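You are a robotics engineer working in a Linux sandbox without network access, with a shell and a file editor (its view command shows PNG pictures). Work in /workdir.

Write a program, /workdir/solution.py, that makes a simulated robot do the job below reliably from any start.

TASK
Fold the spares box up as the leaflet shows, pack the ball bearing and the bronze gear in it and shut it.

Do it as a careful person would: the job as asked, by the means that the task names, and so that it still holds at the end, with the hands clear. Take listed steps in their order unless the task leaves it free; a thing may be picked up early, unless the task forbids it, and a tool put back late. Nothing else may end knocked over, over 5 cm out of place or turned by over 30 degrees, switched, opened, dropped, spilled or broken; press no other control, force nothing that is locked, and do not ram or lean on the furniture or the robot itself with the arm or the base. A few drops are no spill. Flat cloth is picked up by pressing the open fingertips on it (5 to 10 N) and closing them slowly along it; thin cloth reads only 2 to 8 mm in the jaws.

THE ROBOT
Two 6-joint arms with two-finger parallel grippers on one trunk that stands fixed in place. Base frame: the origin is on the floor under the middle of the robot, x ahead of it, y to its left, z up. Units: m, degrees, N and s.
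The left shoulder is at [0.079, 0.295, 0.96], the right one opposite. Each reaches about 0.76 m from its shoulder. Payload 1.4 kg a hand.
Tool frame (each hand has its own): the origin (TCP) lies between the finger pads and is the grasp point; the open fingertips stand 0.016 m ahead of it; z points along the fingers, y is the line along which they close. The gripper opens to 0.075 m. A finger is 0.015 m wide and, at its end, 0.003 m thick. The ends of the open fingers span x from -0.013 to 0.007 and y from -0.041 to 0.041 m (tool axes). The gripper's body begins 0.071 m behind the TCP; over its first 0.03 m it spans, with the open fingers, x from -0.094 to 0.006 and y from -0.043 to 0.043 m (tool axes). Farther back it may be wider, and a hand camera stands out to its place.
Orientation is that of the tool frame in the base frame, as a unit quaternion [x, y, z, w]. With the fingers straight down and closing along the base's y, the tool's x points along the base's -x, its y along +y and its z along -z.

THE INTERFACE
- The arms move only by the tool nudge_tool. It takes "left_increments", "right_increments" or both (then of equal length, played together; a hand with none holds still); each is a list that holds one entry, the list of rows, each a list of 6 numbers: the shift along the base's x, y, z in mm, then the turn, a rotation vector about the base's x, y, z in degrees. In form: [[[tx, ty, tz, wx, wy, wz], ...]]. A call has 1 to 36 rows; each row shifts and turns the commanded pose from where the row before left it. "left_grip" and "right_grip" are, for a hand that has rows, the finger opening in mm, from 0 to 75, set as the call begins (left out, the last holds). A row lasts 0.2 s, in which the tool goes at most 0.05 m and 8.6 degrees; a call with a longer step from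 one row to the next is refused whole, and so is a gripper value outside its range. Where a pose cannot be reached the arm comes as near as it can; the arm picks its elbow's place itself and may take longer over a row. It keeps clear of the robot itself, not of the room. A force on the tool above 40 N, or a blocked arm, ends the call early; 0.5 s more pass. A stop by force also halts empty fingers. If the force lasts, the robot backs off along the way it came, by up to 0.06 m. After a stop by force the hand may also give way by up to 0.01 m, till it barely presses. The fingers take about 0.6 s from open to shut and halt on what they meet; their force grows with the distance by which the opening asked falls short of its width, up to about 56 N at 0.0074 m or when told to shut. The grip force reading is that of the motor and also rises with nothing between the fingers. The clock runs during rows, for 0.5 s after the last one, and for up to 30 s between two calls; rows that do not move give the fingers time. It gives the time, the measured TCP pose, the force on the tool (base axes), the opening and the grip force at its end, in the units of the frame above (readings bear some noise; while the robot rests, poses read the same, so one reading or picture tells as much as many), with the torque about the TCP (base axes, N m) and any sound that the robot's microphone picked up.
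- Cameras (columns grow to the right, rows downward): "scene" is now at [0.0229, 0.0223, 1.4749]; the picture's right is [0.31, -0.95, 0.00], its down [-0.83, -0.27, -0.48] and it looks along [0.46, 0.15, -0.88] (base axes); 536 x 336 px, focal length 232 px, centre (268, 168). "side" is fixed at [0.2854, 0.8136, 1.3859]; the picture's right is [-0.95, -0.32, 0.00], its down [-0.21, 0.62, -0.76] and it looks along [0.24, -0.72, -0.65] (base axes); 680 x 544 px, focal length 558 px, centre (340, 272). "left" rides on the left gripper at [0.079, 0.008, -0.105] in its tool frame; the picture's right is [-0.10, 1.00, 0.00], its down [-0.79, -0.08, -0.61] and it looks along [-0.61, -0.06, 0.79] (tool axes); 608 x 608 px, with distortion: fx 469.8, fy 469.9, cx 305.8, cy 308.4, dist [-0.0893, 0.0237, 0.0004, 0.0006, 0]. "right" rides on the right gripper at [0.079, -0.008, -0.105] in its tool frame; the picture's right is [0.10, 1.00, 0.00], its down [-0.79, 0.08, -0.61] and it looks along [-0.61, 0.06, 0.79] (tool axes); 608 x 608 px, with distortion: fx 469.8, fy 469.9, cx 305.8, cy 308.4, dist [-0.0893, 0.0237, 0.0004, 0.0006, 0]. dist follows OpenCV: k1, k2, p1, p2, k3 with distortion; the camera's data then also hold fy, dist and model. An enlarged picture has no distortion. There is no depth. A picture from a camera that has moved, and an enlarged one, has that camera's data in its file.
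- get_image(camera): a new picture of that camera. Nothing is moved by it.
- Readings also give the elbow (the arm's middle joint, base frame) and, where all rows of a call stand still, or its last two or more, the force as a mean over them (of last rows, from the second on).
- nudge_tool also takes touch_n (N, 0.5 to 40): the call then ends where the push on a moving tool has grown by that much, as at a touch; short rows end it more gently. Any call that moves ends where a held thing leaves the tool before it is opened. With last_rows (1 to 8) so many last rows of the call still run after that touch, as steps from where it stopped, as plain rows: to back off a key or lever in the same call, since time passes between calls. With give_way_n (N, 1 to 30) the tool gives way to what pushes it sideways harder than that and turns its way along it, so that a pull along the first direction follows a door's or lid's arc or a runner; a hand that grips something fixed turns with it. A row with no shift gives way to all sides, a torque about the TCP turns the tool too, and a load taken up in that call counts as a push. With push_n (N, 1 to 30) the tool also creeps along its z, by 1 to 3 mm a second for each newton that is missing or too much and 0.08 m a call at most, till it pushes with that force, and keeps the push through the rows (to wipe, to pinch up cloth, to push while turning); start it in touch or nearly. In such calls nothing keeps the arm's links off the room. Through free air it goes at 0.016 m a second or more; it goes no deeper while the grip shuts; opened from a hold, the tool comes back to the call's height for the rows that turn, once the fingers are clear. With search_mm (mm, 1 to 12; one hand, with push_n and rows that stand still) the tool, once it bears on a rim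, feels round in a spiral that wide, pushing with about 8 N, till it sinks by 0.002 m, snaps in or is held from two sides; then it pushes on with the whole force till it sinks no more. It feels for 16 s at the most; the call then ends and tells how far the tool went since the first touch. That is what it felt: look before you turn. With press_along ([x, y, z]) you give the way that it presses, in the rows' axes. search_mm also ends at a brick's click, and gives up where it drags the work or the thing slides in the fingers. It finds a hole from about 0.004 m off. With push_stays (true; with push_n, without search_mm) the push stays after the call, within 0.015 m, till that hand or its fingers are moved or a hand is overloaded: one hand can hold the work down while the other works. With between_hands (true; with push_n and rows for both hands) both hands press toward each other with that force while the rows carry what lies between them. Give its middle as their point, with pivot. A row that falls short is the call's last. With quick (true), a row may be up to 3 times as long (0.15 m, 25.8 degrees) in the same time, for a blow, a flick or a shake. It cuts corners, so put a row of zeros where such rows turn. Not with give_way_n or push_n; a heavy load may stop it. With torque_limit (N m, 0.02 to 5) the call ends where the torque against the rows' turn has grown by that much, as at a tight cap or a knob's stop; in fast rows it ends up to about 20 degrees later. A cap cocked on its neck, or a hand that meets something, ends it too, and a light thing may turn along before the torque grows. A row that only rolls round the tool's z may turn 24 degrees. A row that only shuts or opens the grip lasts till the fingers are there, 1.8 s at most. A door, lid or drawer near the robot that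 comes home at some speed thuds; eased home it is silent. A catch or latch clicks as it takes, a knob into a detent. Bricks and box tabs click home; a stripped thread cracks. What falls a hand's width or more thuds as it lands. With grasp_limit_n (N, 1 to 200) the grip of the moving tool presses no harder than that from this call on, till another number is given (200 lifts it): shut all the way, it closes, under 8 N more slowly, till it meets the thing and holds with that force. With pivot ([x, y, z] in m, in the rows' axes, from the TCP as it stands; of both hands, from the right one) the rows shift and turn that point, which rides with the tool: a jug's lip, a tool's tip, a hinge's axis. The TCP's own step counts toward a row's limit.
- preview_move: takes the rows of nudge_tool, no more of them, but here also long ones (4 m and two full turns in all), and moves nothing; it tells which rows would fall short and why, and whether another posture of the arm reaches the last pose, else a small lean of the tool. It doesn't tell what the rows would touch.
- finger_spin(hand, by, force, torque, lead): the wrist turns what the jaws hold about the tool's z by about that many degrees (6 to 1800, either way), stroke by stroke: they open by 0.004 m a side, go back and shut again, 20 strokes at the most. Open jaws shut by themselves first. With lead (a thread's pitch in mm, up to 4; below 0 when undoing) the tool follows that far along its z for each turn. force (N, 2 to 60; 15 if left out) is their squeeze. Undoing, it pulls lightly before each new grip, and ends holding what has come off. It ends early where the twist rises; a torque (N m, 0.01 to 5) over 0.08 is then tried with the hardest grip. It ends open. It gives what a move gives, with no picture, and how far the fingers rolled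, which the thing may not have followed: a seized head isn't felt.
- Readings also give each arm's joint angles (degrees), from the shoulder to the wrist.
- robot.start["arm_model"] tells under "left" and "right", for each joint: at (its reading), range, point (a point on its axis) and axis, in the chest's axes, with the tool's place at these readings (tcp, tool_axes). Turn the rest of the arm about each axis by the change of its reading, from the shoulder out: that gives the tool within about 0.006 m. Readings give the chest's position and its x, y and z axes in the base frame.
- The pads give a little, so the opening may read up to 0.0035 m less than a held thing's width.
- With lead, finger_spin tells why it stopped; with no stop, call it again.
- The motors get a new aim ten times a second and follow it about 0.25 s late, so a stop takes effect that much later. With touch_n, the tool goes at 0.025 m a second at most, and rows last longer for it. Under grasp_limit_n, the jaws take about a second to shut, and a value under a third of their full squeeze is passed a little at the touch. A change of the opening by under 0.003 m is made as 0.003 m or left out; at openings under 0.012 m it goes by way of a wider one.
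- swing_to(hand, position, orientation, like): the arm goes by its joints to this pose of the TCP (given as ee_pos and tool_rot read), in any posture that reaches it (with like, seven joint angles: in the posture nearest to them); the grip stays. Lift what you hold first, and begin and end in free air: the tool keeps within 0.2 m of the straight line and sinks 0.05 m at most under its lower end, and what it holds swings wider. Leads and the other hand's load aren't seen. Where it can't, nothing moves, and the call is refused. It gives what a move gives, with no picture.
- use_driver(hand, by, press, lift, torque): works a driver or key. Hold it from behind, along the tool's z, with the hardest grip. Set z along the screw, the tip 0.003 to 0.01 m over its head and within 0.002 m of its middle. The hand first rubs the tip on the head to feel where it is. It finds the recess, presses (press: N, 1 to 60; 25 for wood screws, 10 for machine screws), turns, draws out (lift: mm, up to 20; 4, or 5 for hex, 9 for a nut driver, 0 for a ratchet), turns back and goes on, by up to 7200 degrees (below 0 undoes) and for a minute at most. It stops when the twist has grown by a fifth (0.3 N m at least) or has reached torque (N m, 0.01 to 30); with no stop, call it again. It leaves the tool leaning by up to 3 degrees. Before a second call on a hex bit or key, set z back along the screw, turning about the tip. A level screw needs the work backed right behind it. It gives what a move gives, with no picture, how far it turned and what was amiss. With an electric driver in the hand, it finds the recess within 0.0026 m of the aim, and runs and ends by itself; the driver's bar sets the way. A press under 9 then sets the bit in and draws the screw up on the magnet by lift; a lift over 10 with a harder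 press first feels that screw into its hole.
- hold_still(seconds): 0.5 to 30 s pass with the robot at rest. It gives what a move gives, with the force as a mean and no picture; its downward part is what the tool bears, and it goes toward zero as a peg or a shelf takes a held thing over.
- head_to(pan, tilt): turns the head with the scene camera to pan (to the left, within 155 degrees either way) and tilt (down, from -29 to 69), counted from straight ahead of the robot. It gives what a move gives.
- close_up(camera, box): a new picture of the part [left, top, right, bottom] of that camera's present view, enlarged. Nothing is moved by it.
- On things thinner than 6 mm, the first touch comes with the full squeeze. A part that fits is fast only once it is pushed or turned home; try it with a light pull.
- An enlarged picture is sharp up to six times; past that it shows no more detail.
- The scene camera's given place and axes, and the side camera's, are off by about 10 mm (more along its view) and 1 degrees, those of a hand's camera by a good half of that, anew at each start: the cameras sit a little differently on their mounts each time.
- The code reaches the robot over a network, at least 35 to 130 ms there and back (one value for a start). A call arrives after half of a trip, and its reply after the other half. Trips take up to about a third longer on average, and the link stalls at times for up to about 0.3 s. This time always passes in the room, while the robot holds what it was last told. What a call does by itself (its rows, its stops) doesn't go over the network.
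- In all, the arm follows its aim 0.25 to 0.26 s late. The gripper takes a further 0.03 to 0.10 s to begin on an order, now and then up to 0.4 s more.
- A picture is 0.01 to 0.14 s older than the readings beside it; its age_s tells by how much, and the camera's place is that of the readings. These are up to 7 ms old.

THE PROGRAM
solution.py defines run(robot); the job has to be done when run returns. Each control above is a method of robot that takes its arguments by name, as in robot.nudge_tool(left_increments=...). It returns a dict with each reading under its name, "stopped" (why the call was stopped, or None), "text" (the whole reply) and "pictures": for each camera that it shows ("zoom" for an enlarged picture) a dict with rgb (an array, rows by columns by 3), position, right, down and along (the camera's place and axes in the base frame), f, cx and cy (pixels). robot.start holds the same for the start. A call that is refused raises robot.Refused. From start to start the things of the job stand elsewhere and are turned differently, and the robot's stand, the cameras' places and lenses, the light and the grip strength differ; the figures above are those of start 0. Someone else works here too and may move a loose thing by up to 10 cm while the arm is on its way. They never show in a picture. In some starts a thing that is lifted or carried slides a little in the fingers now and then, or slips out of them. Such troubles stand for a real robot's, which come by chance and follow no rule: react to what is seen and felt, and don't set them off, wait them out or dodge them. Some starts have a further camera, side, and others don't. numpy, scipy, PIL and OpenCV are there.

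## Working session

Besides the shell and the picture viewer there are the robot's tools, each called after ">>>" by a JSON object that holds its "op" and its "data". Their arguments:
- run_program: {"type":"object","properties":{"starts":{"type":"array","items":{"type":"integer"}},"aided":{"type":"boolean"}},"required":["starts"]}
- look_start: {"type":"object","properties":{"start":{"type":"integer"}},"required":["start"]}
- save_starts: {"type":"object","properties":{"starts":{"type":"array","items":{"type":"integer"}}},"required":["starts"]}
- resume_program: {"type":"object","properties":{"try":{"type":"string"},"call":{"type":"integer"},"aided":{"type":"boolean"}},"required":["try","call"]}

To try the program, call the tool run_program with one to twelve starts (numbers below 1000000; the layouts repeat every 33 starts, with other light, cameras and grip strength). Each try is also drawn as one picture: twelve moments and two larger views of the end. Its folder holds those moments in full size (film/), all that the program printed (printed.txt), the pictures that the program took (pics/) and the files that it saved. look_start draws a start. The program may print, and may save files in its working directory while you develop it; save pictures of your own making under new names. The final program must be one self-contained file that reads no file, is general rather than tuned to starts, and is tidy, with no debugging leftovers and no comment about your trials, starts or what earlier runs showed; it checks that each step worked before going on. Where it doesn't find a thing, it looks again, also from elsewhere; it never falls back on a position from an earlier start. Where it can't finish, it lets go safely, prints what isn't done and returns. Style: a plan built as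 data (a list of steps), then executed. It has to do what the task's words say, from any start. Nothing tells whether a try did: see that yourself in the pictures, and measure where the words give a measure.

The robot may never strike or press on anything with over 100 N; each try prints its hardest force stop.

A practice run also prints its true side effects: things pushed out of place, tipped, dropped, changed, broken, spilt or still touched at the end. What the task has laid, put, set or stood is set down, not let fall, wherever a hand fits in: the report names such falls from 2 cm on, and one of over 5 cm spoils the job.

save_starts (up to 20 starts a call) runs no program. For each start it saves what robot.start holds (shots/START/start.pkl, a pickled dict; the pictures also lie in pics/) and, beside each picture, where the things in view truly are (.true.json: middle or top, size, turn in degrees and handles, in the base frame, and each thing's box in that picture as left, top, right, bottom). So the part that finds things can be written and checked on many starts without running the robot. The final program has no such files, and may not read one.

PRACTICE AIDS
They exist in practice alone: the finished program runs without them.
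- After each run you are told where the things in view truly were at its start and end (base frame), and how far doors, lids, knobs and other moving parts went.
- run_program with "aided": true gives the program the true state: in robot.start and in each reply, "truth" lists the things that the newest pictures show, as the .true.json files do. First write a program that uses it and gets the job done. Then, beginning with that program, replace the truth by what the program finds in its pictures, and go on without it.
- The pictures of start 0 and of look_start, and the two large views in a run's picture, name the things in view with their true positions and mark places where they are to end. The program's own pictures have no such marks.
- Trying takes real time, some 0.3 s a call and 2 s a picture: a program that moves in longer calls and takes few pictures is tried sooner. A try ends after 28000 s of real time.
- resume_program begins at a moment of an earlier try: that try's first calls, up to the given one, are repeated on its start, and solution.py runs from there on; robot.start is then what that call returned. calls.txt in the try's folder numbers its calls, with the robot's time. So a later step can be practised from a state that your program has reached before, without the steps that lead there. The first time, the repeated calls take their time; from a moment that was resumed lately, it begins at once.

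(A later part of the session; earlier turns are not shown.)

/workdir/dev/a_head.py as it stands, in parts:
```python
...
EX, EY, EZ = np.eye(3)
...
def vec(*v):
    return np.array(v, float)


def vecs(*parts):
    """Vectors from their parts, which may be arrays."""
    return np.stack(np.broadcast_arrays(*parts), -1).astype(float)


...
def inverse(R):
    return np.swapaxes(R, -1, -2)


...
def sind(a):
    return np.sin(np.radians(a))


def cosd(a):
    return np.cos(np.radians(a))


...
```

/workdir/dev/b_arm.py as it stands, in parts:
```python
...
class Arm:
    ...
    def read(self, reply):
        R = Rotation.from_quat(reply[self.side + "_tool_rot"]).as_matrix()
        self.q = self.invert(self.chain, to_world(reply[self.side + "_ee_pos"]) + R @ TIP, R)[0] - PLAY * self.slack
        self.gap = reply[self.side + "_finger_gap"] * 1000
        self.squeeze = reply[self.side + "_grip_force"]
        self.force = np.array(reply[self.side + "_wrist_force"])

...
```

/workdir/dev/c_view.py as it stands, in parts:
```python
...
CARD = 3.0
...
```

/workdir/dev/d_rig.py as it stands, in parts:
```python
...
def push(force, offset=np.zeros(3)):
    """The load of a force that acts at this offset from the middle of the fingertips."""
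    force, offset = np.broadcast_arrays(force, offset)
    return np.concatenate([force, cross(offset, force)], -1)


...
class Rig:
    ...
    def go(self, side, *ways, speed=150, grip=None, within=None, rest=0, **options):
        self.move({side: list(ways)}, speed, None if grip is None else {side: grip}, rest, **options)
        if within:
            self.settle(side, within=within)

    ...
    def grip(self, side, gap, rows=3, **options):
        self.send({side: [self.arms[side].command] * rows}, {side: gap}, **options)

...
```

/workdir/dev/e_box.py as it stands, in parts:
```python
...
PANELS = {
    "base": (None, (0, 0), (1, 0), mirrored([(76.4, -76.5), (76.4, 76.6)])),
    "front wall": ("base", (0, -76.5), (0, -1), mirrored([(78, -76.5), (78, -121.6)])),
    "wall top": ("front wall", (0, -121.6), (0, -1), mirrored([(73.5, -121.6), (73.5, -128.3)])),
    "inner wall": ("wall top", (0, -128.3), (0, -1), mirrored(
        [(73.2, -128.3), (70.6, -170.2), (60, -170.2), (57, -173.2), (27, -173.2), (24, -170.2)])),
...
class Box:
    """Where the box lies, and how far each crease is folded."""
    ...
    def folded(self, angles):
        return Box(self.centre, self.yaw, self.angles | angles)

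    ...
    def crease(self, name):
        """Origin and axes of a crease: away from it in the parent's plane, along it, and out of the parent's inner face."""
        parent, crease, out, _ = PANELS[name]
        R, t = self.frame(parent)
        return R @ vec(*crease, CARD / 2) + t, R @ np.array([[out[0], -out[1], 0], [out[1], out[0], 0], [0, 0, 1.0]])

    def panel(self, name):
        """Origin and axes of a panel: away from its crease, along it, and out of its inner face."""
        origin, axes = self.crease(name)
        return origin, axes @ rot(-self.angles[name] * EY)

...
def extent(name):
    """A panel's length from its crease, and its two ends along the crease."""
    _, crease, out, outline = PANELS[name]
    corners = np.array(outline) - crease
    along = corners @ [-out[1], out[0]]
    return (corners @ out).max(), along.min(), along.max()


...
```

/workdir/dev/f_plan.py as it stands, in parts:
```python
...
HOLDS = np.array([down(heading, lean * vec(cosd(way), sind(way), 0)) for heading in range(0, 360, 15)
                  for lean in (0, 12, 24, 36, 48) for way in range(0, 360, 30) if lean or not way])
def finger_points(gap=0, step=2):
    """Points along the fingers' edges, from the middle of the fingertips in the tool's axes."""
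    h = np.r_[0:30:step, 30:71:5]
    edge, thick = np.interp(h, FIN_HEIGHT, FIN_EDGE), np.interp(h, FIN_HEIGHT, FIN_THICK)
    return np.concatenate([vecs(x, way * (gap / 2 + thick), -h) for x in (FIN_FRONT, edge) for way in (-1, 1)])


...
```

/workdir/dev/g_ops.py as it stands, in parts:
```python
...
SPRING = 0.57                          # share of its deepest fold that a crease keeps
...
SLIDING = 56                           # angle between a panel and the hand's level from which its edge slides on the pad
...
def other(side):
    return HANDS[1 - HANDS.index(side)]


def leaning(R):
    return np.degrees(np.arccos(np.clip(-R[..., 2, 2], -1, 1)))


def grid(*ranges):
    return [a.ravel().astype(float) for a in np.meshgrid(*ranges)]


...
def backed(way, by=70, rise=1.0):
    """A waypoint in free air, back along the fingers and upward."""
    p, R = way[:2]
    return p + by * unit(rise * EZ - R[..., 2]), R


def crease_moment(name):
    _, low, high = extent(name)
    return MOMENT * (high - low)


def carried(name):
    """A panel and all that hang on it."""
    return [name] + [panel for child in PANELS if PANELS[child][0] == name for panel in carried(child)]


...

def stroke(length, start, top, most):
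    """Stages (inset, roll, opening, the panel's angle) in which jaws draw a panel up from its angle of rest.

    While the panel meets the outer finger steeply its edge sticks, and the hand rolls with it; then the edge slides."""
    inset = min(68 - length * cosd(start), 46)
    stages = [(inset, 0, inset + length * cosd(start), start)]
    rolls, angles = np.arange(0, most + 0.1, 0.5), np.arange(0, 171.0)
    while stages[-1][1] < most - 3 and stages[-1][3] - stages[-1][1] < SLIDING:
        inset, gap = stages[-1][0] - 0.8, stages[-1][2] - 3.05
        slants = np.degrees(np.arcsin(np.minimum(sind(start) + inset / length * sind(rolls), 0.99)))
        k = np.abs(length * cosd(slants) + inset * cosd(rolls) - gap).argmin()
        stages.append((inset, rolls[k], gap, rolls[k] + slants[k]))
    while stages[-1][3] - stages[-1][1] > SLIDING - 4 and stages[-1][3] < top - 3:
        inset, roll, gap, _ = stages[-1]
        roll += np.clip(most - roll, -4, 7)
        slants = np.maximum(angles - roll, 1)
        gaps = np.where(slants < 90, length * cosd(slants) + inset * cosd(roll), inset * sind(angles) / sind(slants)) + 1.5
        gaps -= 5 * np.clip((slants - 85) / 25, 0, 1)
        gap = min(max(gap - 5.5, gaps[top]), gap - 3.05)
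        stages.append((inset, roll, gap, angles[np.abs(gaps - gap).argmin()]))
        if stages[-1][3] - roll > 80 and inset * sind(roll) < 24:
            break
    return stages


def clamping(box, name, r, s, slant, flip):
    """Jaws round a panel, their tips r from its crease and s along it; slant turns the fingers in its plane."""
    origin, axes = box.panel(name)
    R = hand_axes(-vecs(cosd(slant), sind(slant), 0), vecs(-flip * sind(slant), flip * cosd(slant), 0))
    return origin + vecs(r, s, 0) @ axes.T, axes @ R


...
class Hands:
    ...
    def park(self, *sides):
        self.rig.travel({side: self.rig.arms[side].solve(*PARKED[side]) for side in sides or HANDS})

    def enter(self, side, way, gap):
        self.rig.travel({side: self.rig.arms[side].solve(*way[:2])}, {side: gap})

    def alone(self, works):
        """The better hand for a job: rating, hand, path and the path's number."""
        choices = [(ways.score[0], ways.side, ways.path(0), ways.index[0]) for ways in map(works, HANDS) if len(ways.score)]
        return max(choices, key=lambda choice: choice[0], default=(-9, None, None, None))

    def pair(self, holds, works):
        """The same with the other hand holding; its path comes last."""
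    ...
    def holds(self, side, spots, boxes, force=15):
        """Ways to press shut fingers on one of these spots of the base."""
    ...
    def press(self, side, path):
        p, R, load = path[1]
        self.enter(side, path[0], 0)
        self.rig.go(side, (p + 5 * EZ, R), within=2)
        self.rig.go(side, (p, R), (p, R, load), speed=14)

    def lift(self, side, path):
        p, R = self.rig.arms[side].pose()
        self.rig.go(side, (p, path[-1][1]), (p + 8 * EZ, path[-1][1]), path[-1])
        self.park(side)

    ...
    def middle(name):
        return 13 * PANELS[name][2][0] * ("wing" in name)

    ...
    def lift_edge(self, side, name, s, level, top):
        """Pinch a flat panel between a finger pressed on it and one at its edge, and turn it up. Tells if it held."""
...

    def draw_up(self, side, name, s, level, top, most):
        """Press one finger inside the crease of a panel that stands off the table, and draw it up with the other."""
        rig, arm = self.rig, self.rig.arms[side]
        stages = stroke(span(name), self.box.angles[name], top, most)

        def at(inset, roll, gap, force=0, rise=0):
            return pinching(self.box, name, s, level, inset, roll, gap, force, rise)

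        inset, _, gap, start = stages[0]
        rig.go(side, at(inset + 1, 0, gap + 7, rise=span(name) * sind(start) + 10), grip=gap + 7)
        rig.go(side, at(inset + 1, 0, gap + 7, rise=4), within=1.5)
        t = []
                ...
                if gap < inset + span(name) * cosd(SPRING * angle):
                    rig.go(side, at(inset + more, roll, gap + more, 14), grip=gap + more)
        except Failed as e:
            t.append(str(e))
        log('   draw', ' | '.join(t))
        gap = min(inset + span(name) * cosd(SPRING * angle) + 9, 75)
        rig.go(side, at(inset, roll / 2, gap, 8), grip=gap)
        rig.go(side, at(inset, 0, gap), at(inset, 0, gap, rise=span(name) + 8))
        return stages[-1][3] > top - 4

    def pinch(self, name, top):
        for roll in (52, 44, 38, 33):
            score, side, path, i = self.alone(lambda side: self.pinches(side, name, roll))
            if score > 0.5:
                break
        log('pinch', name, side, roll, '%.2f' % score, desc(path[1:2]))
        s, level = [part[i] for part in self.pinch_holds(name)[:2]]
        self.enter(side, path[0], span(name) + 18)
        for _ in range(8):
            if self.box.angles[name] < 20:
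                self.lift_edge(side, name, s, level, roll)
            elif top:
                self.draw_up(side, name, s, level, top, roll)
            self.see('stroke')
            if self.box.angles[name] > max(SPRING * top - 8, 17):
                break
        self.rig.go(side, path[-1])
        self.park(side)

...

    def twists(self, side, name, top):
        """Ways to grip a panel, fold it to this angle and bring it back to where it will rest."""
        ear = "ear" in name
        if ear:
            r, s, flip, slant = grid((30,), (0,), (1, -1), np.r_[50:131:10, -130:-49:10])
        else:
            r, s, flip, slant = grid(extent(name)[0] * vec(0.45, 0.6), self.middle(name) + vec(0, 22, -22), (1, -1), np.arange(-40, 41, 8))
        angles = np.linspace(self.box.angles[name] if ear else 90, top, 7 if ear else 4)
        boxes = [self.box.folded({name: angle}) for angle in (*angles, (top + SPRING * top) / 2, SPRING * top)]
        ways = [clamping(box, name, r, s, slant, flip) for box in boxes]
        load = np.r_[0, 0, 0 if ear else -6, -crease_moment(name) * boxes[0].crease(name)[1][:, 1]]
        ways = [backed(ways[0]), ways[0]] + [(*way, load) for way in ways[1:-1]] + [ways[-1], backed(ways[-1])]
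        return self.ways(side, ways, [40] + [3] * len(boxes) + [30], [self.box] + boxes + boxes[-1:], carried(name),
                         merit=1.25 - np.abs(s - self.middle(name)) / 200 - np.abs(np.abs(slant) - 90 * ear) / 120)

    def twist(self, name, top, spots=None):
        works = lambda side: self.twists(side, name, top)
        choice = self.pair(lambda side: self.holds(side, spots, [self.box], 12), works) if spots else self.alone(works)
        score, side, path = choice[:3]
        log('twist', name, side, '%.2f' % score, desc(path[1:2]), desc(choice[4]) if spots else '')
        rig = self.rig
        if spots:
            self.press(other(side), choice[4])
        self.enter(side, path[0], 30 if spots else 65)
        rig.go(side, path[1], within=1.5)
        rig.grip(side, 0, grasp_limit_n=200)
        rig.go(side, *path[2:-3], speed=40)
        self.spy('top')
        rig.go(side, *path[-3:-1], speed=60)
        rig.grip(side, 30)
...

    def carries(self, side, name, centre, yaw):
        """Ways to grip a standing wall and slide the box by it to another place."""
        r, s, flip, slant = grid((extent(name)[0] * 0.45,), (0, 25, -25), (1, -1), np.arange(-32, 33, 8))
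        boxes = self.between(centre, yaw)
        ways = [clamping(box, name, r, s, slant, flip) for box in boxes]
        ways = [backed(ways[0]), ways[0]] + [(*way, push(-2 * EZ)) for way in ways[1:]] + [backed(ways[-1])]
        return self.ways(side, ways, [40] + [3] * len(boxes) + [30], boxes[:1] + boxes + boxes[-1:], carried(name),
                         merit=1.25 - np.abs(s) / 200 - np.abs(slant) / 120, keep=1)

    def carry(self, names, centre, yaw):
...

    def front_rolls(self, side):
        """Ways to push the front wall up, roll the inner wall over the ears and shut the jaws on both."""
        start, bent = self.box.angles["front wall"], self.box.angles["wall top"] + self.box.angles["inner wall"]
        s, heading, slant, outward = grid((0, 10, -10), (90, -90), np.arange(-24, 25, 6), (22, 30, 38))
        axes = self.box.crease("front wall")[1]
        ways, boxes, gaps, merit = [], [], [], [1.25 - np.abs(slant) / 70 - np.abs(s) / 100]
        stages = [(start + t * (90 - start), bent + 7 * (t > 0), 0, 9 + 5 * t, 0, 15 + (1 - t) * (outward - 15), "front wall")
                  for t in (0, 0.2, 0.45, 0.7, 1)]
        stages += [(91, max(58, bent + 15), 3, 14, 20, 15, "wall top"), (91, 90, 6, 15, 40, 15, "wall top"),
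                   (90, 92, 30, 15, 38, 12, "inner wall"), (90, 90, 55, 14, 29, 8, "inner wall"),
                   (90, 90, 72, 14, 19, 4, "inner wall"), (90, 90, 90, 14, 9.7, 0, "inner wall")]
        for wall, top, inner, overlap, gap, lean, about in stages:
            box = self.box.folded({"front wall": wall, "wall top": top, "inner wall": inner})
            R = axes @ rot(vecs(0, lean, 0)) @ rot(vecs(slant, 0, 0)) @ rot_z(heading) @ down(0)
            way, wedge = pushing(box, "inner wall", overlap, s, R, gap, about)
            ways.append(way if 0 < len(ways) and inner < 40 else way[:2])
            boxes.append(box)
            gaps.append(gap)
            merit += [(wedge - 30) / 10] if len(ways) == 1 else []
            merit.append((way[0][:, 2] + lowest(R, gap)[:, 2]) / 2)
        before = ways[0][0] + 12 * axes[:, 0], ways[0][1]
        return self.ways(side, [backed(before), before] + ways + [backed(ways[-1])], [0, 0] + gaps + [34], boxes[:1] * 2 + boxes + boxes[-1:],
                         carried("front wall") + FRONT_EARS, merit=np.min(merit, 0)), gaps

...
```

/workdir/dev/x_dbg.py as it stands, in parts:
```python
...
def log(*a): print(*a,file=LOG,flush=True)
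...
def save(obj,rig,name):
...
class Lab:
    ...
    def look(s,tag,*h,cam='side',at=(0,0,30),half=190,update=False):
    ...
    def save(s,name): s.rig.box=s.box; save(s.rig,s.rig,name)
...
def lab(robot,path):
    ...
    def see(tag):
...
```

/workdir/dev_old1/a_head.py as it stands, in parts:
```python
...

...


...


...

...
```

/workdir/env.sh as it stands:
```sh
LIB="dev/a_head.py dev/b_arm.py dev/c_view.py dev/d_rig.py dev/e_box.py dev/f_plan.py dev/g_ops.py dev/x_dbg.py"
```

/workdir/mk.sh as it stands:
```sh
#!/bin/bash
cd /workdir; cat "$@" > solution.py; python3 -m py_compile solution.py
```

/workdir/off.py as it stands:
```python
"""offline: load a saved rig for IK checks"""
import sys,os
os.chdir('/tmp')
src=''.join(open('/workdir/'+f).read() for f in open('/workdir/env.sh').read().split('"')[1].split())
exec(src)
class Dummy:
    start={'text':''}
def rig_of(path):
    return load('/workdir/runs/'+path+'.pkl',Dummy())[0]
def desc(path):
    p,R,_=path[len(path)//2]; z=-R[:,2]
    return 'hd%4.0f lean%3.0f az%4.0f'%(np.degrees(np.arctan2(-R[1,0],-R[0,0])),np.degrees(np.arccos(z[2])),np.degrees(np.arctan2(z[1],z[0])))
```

```bash
cd /workdir; python3 - <<'E'
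s=open('dev/g_ops.py').read()
a=s.index("def stroke("); b=s.index("def clamping(")
s=s[:a]+'''def stroke(length, start, most):
    """Stages (inset, roll, opening, the panel's angle) in which jaws draw a panel up from its angle of rest.

    While the panel meets the outer finger steeply its edge sticks, and the hand rolls with it; then the edge slides."""
    inset = 68 - length * cosd(start)
    stages = [(inset, 0, 68, start)]
    rolls = np.arange(0, most + 0.1, 0.5)
    while stages[-1][1] < most - 3 and stages[-1][3] - stages[-1][1] < SLIDING:
        inset, gap = stages[-1][0] - 0.8, stages[-1][2] - 3.05
        slants = np.degrees(np.arcsin(np.minimum(sind(start) + inset / length * sind(rolls), 0.99)))
        k = np.abs(length * cosd(slants) + inset * cosd(rolls) - gap).argmin()
        stages.append((inset, rolls[k], gap, rolls[k] + slants[k]))
    while SLIDING - 4 < stages[-1][3] - stages[-1][1] < 74:
        inset, roll, gap, _ = stages[-1]
        roll, gap = min(roll + 6, most), gap - 5.5
        stages.append((inset, roll, gap, roll + np.degrees(np.arccos((gap - inset * cosd(roll)) / length))))
    return stages


'''+s[b:]
s=s.replace("def draw_up(self, side, name, s, level, top, most):","def draw_up(self, side, name, s, level, most):").replace("self.box.angles[name], top, most)","self.box.angles[name], most)")
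s=s.replace("        return stages[-1][3] > top - 4\n","")
s=s.replace("def pinch(self, name, top):","def pinch(self, name, rest):")
s=s.replace('''            if self.box.angles[name] < 20:
                self.lift_edge(side, name, s, level, roll)
            elif top:
                self.draw_up(side, name, s, level, top, roll)
            self.see('stroke')
            if self.box.angles[name] > max(SPRING * top - 8, 17):
                break''','''            if self.box.angles[name] < 20:
                self.lift_edge(side, name, s, level, roll)
            else:
                self.draw_up(side, name, s, level, roll)
            self.see('stroke')
            if self.box.angles[name] > rest:
                break''')
a=s.index("    def twists("); b=s.index("    def carries(")
s=s[:a]+'''    def twists(self, side, name, top):
        """Ways to grip a panel, fold it to this angle and bring it back to where it will rest."""
        r, s, flip, slant = grid(extent(name)[0] * vec(0.45, 0.6), self.middle(name) + vec(0, 22, -22), (1, -1), np.arange(-40, 41, 8))
        angles = *np.linspace(min(90, self.box.angles[name] + 25), top, 4), (top + SPRING * top) / 2, SPRING * top
        boxes = [self.box.folded({name: angle}) for angle in angles]
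        ways = [clamping(box, name, r, s, slant, flip) for box in boxes]
        load = np.r_[-6 * EZ, -crease_moment(name) * boxes[0].crease(name)[1][:, 1]]
        ways = [backed(ways[0]), ways[0]] + [(*way, load) for way in ways[1:-1]] + [ways[-1], backed(ways[-1])]
        return self.ways(side, ways, [50] + [3] * len(boxes) + [30], [self.box] + boxes + boxes[-1:], carried(name),
                         merit=1.25 - np.abs(s - self.middle(name)) / 200 - np.abs(slant) / 120, keep=1)

    def twist(self, name, tops):
        for top in tops:
            score, side, path, _ = self.alone(lambda side: self.twists(side, name, top))
            if score > 0.4:
                break
        log('twist', name, side, top, '%.2f' % score, desc(path[1:2]))
        rig = self.rig
        self.enter(side, path[0], 55)
        rig.go(side, path[1], within=1.5)
        rig.grip(side, 0, grasp_limit_n=200)
        rig.go(side, *path[2:-3], speed=40)
        self.spy('top')
        rig.go(side, *path[-3:-1], speed=60)
        rig.grip(side, 30)
        rig.go(side, path[-1])
        self.park(side)

'''+s[b:]
a=s.index("    def front_rolls(")
s=s[:a]+'''    def ear_sweeps(self, side, name, top):
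        """Ways to push an ear round with the shut fingers."""
        boxes = [self.box.folded({name: angle}) for angle in np.linspace(self.box.angles[name] - 12, top, 7)]
        ways, merit = [], [1.3 - leaning(HOLDS) / 100]
        for box in boxes:
            origin, axes = box.panel(name)
            up = np.sign(axes[2, 1])
            points = finger_points(0, 3) @ inverse(HOLDS) @ axes
            lead = np.where(points[..., 1] * up < 20, points[..., 2], -99)
            weight = np.exp(0.7 * (lead - lead.max(1, keepdims=True)))
            contact = (points * weight[..., None]).sum(1) / weight.sum(1)[:, None]
            p = origin + vecs(29 - contact[:, 0], 0, -CARD / 2 - lead.max(1)) @ axes.T
            ways.append((p, HOLDS, push(2 * axes[:, 2])))
            merit.append((22 - np.abs(contact[:, 0])) / 10)
        return self.ways(side, [backed(ways[0], 60, 3), ways[0][:2]] + ways[1:] + [backed(ways[-1], 60, 3)], 0,
                         [self.box] * 2 + boxes[1:] + [self.box.folded({name: SPRING * top})], [name], merit=np.min(merit, 0))

    def fold_ear(self, name, top):
        y = np.sign(PANELS[name][1][1])
        spots = [(x, -y * far) for x in (0, 40, -40) for far in (40, 100)]
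        score, side, path, _, hold = self.pair(lambda side: self.holds(side, spots, [self.box]), lambda side: self.ear_sweeps(side, name, top))
        log('ear', name, side, '%.2f' % score, desc(path[1:2]), desc(hold))
        rig = self.rig
        self.press(other(side), hold)
        self.enter(side, path[0], 0)
        rig.go(side, path[1], within=2)
        rig.go(side, *path[2:-1], speed=50)
        self.spy('top', side)
        rig.go(side, path[-1])
        self.park(side)
        self.lift(other(side), hold)

'''+s[a:]
open('dev/g_ops.py','w').write(s)
E
cat > an29.py <<'E'
exec(open('/workdir/off.py').read())
import time
rig=rig_of('017_start6/drag')
for c,yaw in(((400,150),20),((400,0),20),((400,0),0),((400,0),-20),((450,0),0)):
  ang={'left side':78,'right side':78}; o=[]; t0=time.time()
  for name in('left front ear','right front ear','left back ear','right back ear'):
    H=Hands(rig,Box(c,yaw,ang)); y=np.sign(PANELS[name][1][1]); spots=[(x,-y*far) for x in(0,40,-40) for far in(40,100)]
    ch=H.pair(lambda side:H.holds(side,spots,[H.box]),lambda side:H.ear_sweeps(side,name,125))
    o.append('%s %.2f %s|'%(ch[1],ch[0],desc(ch[2][1:2]) if ch[1] else '')); ang[name]=70
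  print(c,yaw,' '.join(o),'%.0fs'%(time.time()-t0))
E
python3 an29.py
```

```text
(400, 150) 20 right 1.08 hd 122 lean 24 az-120| left 0.52 hd-106 lean 24 az  90| left 1.07 hd -75 lean 12 az  90| left 1.07 hd  75 lean  0 az-180| 7s
(400, 0) 20 right 1.08 hd  92 lean 24 az-120| right 1.20 hd -45 lean 12 az-150| left 1.17 hd -76 lean 12 az 150| left 1.21 hd  75 lean 12 az  60| 11s
(400, 0) 0 right 1.21 hd 121 lean 12 az -90| right 1.21 hd -31 lean 12 az 180| left 1.09 hd-121 lean 12 az  90| left 1.21 hd  59 lean 12 az  90| 11s
(400, 0) -20 right 1.18 hd 121 lean 12 az -90| right 1.21 hd -75 lean 12 az -90| left 1.08 hd-122 lean 24 az 120| left 1.17 hd  45 lean 12 az 120| 10s
(450, 0) 0 right 1.21 hd 121 lean 12 az -90| right 1.21 hd -60 lean 12 az-150| left 1.19 hd-121 lean 12 az 120| left 1.21 hd  59 lean 12 az 120| 8s
```

```bash
cd /workdir; cat > dev/h8.py <<'E'
DEBUG=1
def run(robot):
    L,H,see=lab(robot,'054_start6/rs')
    see('start')
    try:
        H.carry(['left side','right side'],(410,130),20); see('carried')
        for n in('left side','right side'): H.twist(n,(148,142,136,130)); see('twisted')
        H.carry(['left side','right side'],(420,60),10); see('carried')
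        L.save('sides')
        for n in('left front ear','right front ear','left back ear','right back ear'): H.fold_ear(n,130); see('ear')
        L.save('ears'); L.look('p')
    except Exception as e:
        import traceback; log('FAILED',traceback.format_exc()[-600:]); L.look('f')
E
. ./env.sh; ./mk.sh $LIB dev/h8.py
```

```text
(no output)
```

>>> {"op": "resume_program", "data": {"try": "054_start6", "call": 502, "aided": true}}

```text
start 6: the program ran to its end; ended at 826 s after 144 calls; force stops 1, the hardest at 40 N; side effects: none; picture: runs/055_start6/film.png
truly, at the start (base frame, m): spares box middle [0.448, 0.044, 0.741], turned -16.0 degrees; ball bearing middle [0.58, -0.178, 0.749], turned -97.0 degrees; spares box inside top [0.449, 0.046, 0.743], turned -16.0 degrees; bronze gear middle [0.361, -0.182, 0.748], turned 30.0 degrees; spares box left side middle [0.353, 0.072, 0.741], turned to 0.0 degrees (shut 90.0, open 0.0); spares box left back ear middle [0.382, 0.167, 0.741], turned to 0.0 degrees (shut 90.0, open 0.0); spares box inner wall middle [0.406, -0.101, 0.741], turned to 0.0 degrees (shut 90.0, open 0.0); spares box left front ear middle [0.325, -0.026, 0.741], turned to -0.0 degrees (shut 90.0, open 0.0); spares box wall top middle [0.413, -0.076, 0.741], turned to -0.0 degrees (shut 90.0, open 0.0); spares box front wall middle [0.42, -0.051, 0.741], turned to -0.0 degrees (shut 90.0, open 0.0); spares box back wall middle [0.477, 0.139, 0.741], turned to -0.0 degrees (shut 90.0, open 0.0); spares box left lid wing middle [0.419, 0.257, 0.741], turned to 0.0 degrees (shut 90.0, open 0.0); spares box right front ear middle [0.515, -0.082, 0.741], turned to -0.0 degrees (shut 90.0, open 0.0); spares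 box lid middle [0.503, 0.229, 0.741], turned to 0.0 degrees (shut 90.0, open 0.0); spares box right side middle [0.544, 0.016, 0.741], turned to 0.0 degrees (shut 90.0, open 0.0); spares box right back ear middle [0.571, 0.111, 0.741], turned to 0.0 degrees (shut 90.0, open 0.0)
truly, at the end (base frame, m): spares box middle [0.419, 0.064, 0.742], turned 11.0 degrees; ball bearing middle [0.58, -0.178, 0.749], turned -97.0 degrees; spares box inside top [0.419, 0.066, 0.743], turned 11.0 degrees; bronze gear middle [0.361, -0.182, 0.748], turned 30.0 degrees; spares box lid flap middle [0.367, 0.342, 0.742], turned to 0.0 degrees (shut 90.0, open 0.0); spares box left lid wing middle [0.295, 0.241, 0.742], turned to 0.1 degrees (shut 90.0, open 0.0); spares box lid middle [0.383, 0.254, 0.741], turned to 0.1 degrees (shut 90.0, open 0.0); spares box left back ear middle [0.323, 0.146, 0.764], turned to 9.6 degrees (shut 90.0, open 0.0); spares box right lid wing middle [0.47, 0.273, 0.742], turned to 0.4 degrees (shut 90.0, open 0.0); spares box back wall middle [0.401, 0.162, 0.742], turned to -0.1 degrees (shut 90.0, open 0.0); spares box right back ear middle [0.463, 0.156, 0.77], turned to 69.1 degrees (shut 90.0, open 0.0); black thumb nut middle [0.395, 0.573, 0.747], turned -90.0 degrees; priming bung middle [0.33, 0.605, 0.756], turned -90.0 degrees; spares box left front ear middle [0.363, -0.049, 0.765], turned to 13.8 degrees (shut 90.0, open 0.0); spares box left side middle [0.337, 0.049, 0.763], turned to 73.7 degrees (shut 90.0, open 0.0); pump vane middle [0.465, 0.568, 0.758], turned 0.0 degrees
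truly, parts that move: spares box left side turns from 90 (shut) to 0 (open) degrees: 0 at the start, 0 to 139.9 on the way, 73.7 at the end; spares box left back ear turns from 90 (shut) to 0 (open) degrees: 0 at the start, -6.1 to 24 on the way, 9.6 at the end; spares box inner wall turns from 90 (shut) to 0 (open) degrees: 0 at the start, -0.1 to 0.3 on the way, 0.2 at the end; spares box left front ear turns from 90 (shut) to 0 (open) degrees: -0 at the start, -6 to 32.9 on the way, 13.8 at the end; spares box wall top turns from 90 (shut) to 0 (open) degrees: -0 at the start, -0.1 to 0.4 on the way, 0.4 at the end; spares box front wall turns from 90 (shut) to 0 (open) degrees: -0 at the start, -0.5 to 1.1 on the way, 0.2 at the end; spares box back wall turns from 90 (shut) to 0 (open) degrees: -0 at the start, -0.9 to 0.9 on the way, -0.1 at the end; spares box left lid wing turns from 90 (shut) to 0 (open) degrees: 0 at the start, 0 to 0.1 on the way, 0.1 at the end
```

```bash
cd /workdir; cat $(ls -d runs/* | tail -1)/log.txt | grep -v ' drawn ' | cut -c1-420; ./M 4 0.55 0 1 2 3 4 5 6
```

```text
506 574 start box [368, 142, 1] 19.0 RS 76 LS 60 RBE -2 RFE -2?
carry left 1.07
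523 598 carried box [397, 130, 2] 20.0 RS 74 LS 60 RBE -2 RFE -2?
twist left side left 142 1.01 hd -73 lean 32 az 119
531 610.8 h00 top box [408, 129, 1] 22.0 RS 74 LS 140 RBE -2 LBE -6 RFE -2 LFE -6
539 621 twisted box [398, 122, 2] 20.0 RS 74 LS 74 RBE -2 LBE -1 RFE -2? LFE -1
twist right side left 148 0.40 hd -70 lean  8 az 110
546 633.6 h01 top box [397, 121, 1] 20.0 RS 146 LS 73 RBE -18 LBE -1 RFE -17 LFE -1
554 645 twisted box [403, 125, 2] 19.0 RS 81 LS 73 RBE -7 LBE -1 RFE -7? LFE -1
carry left 1.28
567 664 carried box [418, 65, 2] 11.0 RS 81? LS 73 RBE -7 LBE -1 RFE -7? LFE -1
== saved sides at call 567
ear left front ear right 1.20 hd 135 lean 12 az-120 hd -15 lean  0 az-180
578 691.1 h02 top R p[-71.  -86.1  24. ] e[-19.3 -18.1  -9.5] F[-1.  -6.3  1.2] g0.0 box [418, 65, 1] 11.0 RS 81 LS 92 RBE -7 LBE -1 RFE -7? LFE 33
586 707 ear box [418, 65, 2] 11.0 RS 81? LS 74 RBE -7 LBE -1 RFE -7? LFE 14
ear right front ear right 0.98 hd -32 lean 24 az 180 hd  30 lean  0 az-180
597 730.5 h03 top R p[ 76.8 -74.1  35.2] e[ 16.5 -11.7   7.7] F[-1.7 -4.3  1.3] g0.0 box [418, 65, 2] 11.0 RS 108 LS 74 RBE -7 LBE -1 RFE 3 LFE 14?
605 743 ear box [418, 65, 2] 11.0 RS 82? LS 74 RBE -7 LBE -1 RFE 3? LFE 14
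ear left back ear left 1.21 hd-105 lean 12 az  60 hd -15 lean  0 az-180
615 768.3 h04 top L p[-79.2  81.5  26.8] e[-21.   13.3  -4.2] F[-2.6  4.9  2.6] g0.0 box [418, 65, 2] 11.0 RS 81 LS 93 RBE -7 LBE 24 RFE 3 LFE 14
623 783 ear box [419, 64, 2] 11.0 RS 81? LS 74 RBE -7 LBE 10 RFE 3? LFE 14
ear right back ear left 1.23 hd  75 lean  0 az-180 hd -60 lean  0 az-180
637 811.0 h05 top L p[61.5 61.5 27.6] e[ 4.9 -2.7 -0.3] F[-2.9  1.8  0.4] g0.0 box [419, 64, 2] 11.0 tilt 1 RS 78 LS 74 RBE 133 LBE 10 RFE 3 LFE 14 FW 1 BW -1
645 826 ear box [419, 64, 2] 11.0 RS 72? LS 74 RBE 69 LBE 10 RFE 3? LFE 14
== saved ears at call 645
646 825.5 h06 p box [419, 64, 2] 11.0 RS 72? LS 74 RBE 69 LBE 10 RFE 3? LFE 14
```

View /tmp/m.png

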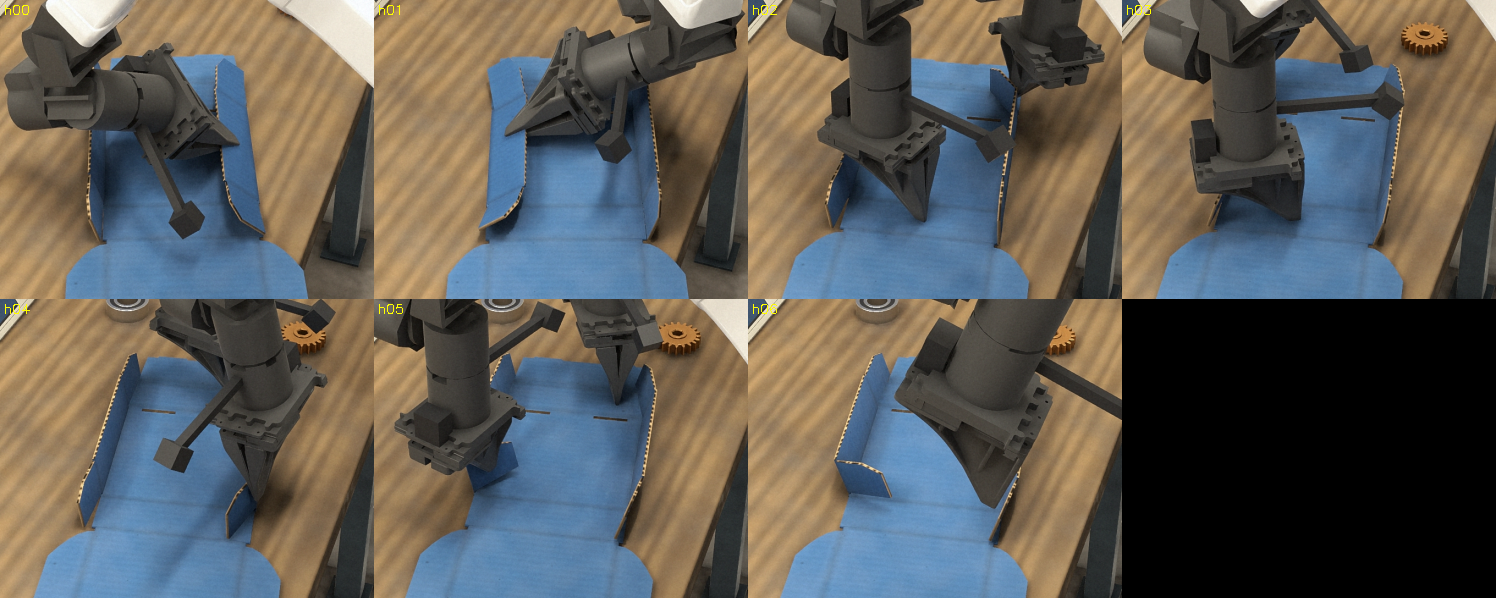

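```bash
cd /workdir; cat env.sh mk.sh L M off.py; ls; ls dev; wc -l dev/*.py
```

```text
LIB="dev/a_head.py dev/b_arm.py dev/c_view.py dev/d_rig.py dev/e_box.py dev/f_plan.py dev/g_ops.py dev/x_dbg.py"
#!/bin/bash
cd /workdir; cat "$@" > solution.py; python3 -m py_compile solution.py
#!/bin/bash
d=$(ls -d /workdir/runs/* | tail -${2:-1} | head -1); echo $d; cat $d/log.txt | tail -${1:-60} | cut -c1-260
#!/bin/bash
# M cols scale idx... : montage of hNN pictures of the latest run
d=$(ls -d /workdir/runs/* | tail -1); c=$1; s=$2; shift 2; python3 /workdir/mont.py /tmp/m.png $c $s $(for i in "$@"; do printf "$d/h%02d.png " $i; done)
"""offline: load a saved rig for IK checks"""
import sys,os
os.chdir('/tmp')
src=''.join(open('/workdir/'+f).read() for f in open('/workdir/env.sh').read().split('"')[1].split())
exec(src)
class Dummy:
    start={'text':''}
def rig_of(path):
    return load('/workdir/runs/'+path+'.pkl',Dummy())[0]
def desc(path):
    p,R,_=path[len(path)//2]; z=-R[:,2]
    return 'hd%4.0f lean%3.0f az%4.0f'%(np.degrees(np.arctan2(-R[1,0],-R[0,0])),np.degrees(np.arccos(z[2])),np.degrees(np.arctan2(z[1],z[0])))
L
M
__pycache__
an1.py
an10.py
an11.py
an12.py
an13.py
an14.py
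an15.py
an16.py
an17.py
an18.py
an2.py
an20.py
an21.py
an22.py
an23.py
an24.py
an25.py
an26.py
an27.py
an28.py
an29.py
an3.py
an4.py
an5.py
an6.py
an7.py
an8.py
an9.py
calib.pkl
dev
dev_old1
env.sh
mk.sh
mont.py
off.py
pics
plot.py
runs
shots
solution.py
spheres.pkl
start0
top.py
a_head.py
b_arm.py
base.py
c_view.py
d_rig.py
e1.py
e2.py
e3.py
e4.py
e5.py
e6.py
e7.py
e_box.py
f1.py
f2.py
f3.py
f4.py
f5.py
f6.py
f7.py
f8.py
f_plan.py
g1.py
g2.py
g3.py
g4.py
g5.py
g_ops.py
h1.py
h2.py
h3.py
h4.py
h5.py
h6.py
h7.py
h8.py
vis0.py
x_dbg.py
    78 dev/a_head.py
   218 dev/b_arm.py
    71 dev/base.py
   126 dev/c_view.py
   167 dev/d_rig.py
    17 dev/e1.py
    11 dev/e2.py
    16 dev/e3.py
    19 dev/e4.py
    12 dev/e5.py
    15 dev/e6.py
    22 dev/e7.py
    95 dev/e_box.py
    16 dev/f1.py
    17 dev/f2.py
    27 dev/f3.py
    20 dev/f4.py
    24 dev/f5.py
    40 dev/f6.py
    14 dev/f7.py
    28 dev/f8.py
   108 dev/f_plan.py
    27 dev/g1.py
    12 dev/g2.py
    25 dev/g3.py
    26 dev/g4.py
    13 dev/g5.py
   499 dev/g_ops.py
    62 dev/h1.py
    55 dev/h2.py
     8 dev/h3.py
    54 dev/h4.py
    72 dev/h5.py
    67 dev/h6.py
    76 dev/h7.py
    13 dev/h8.py
    57 dev/vis0.py
   127 dev/x_dbg.py
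  2354 total
```

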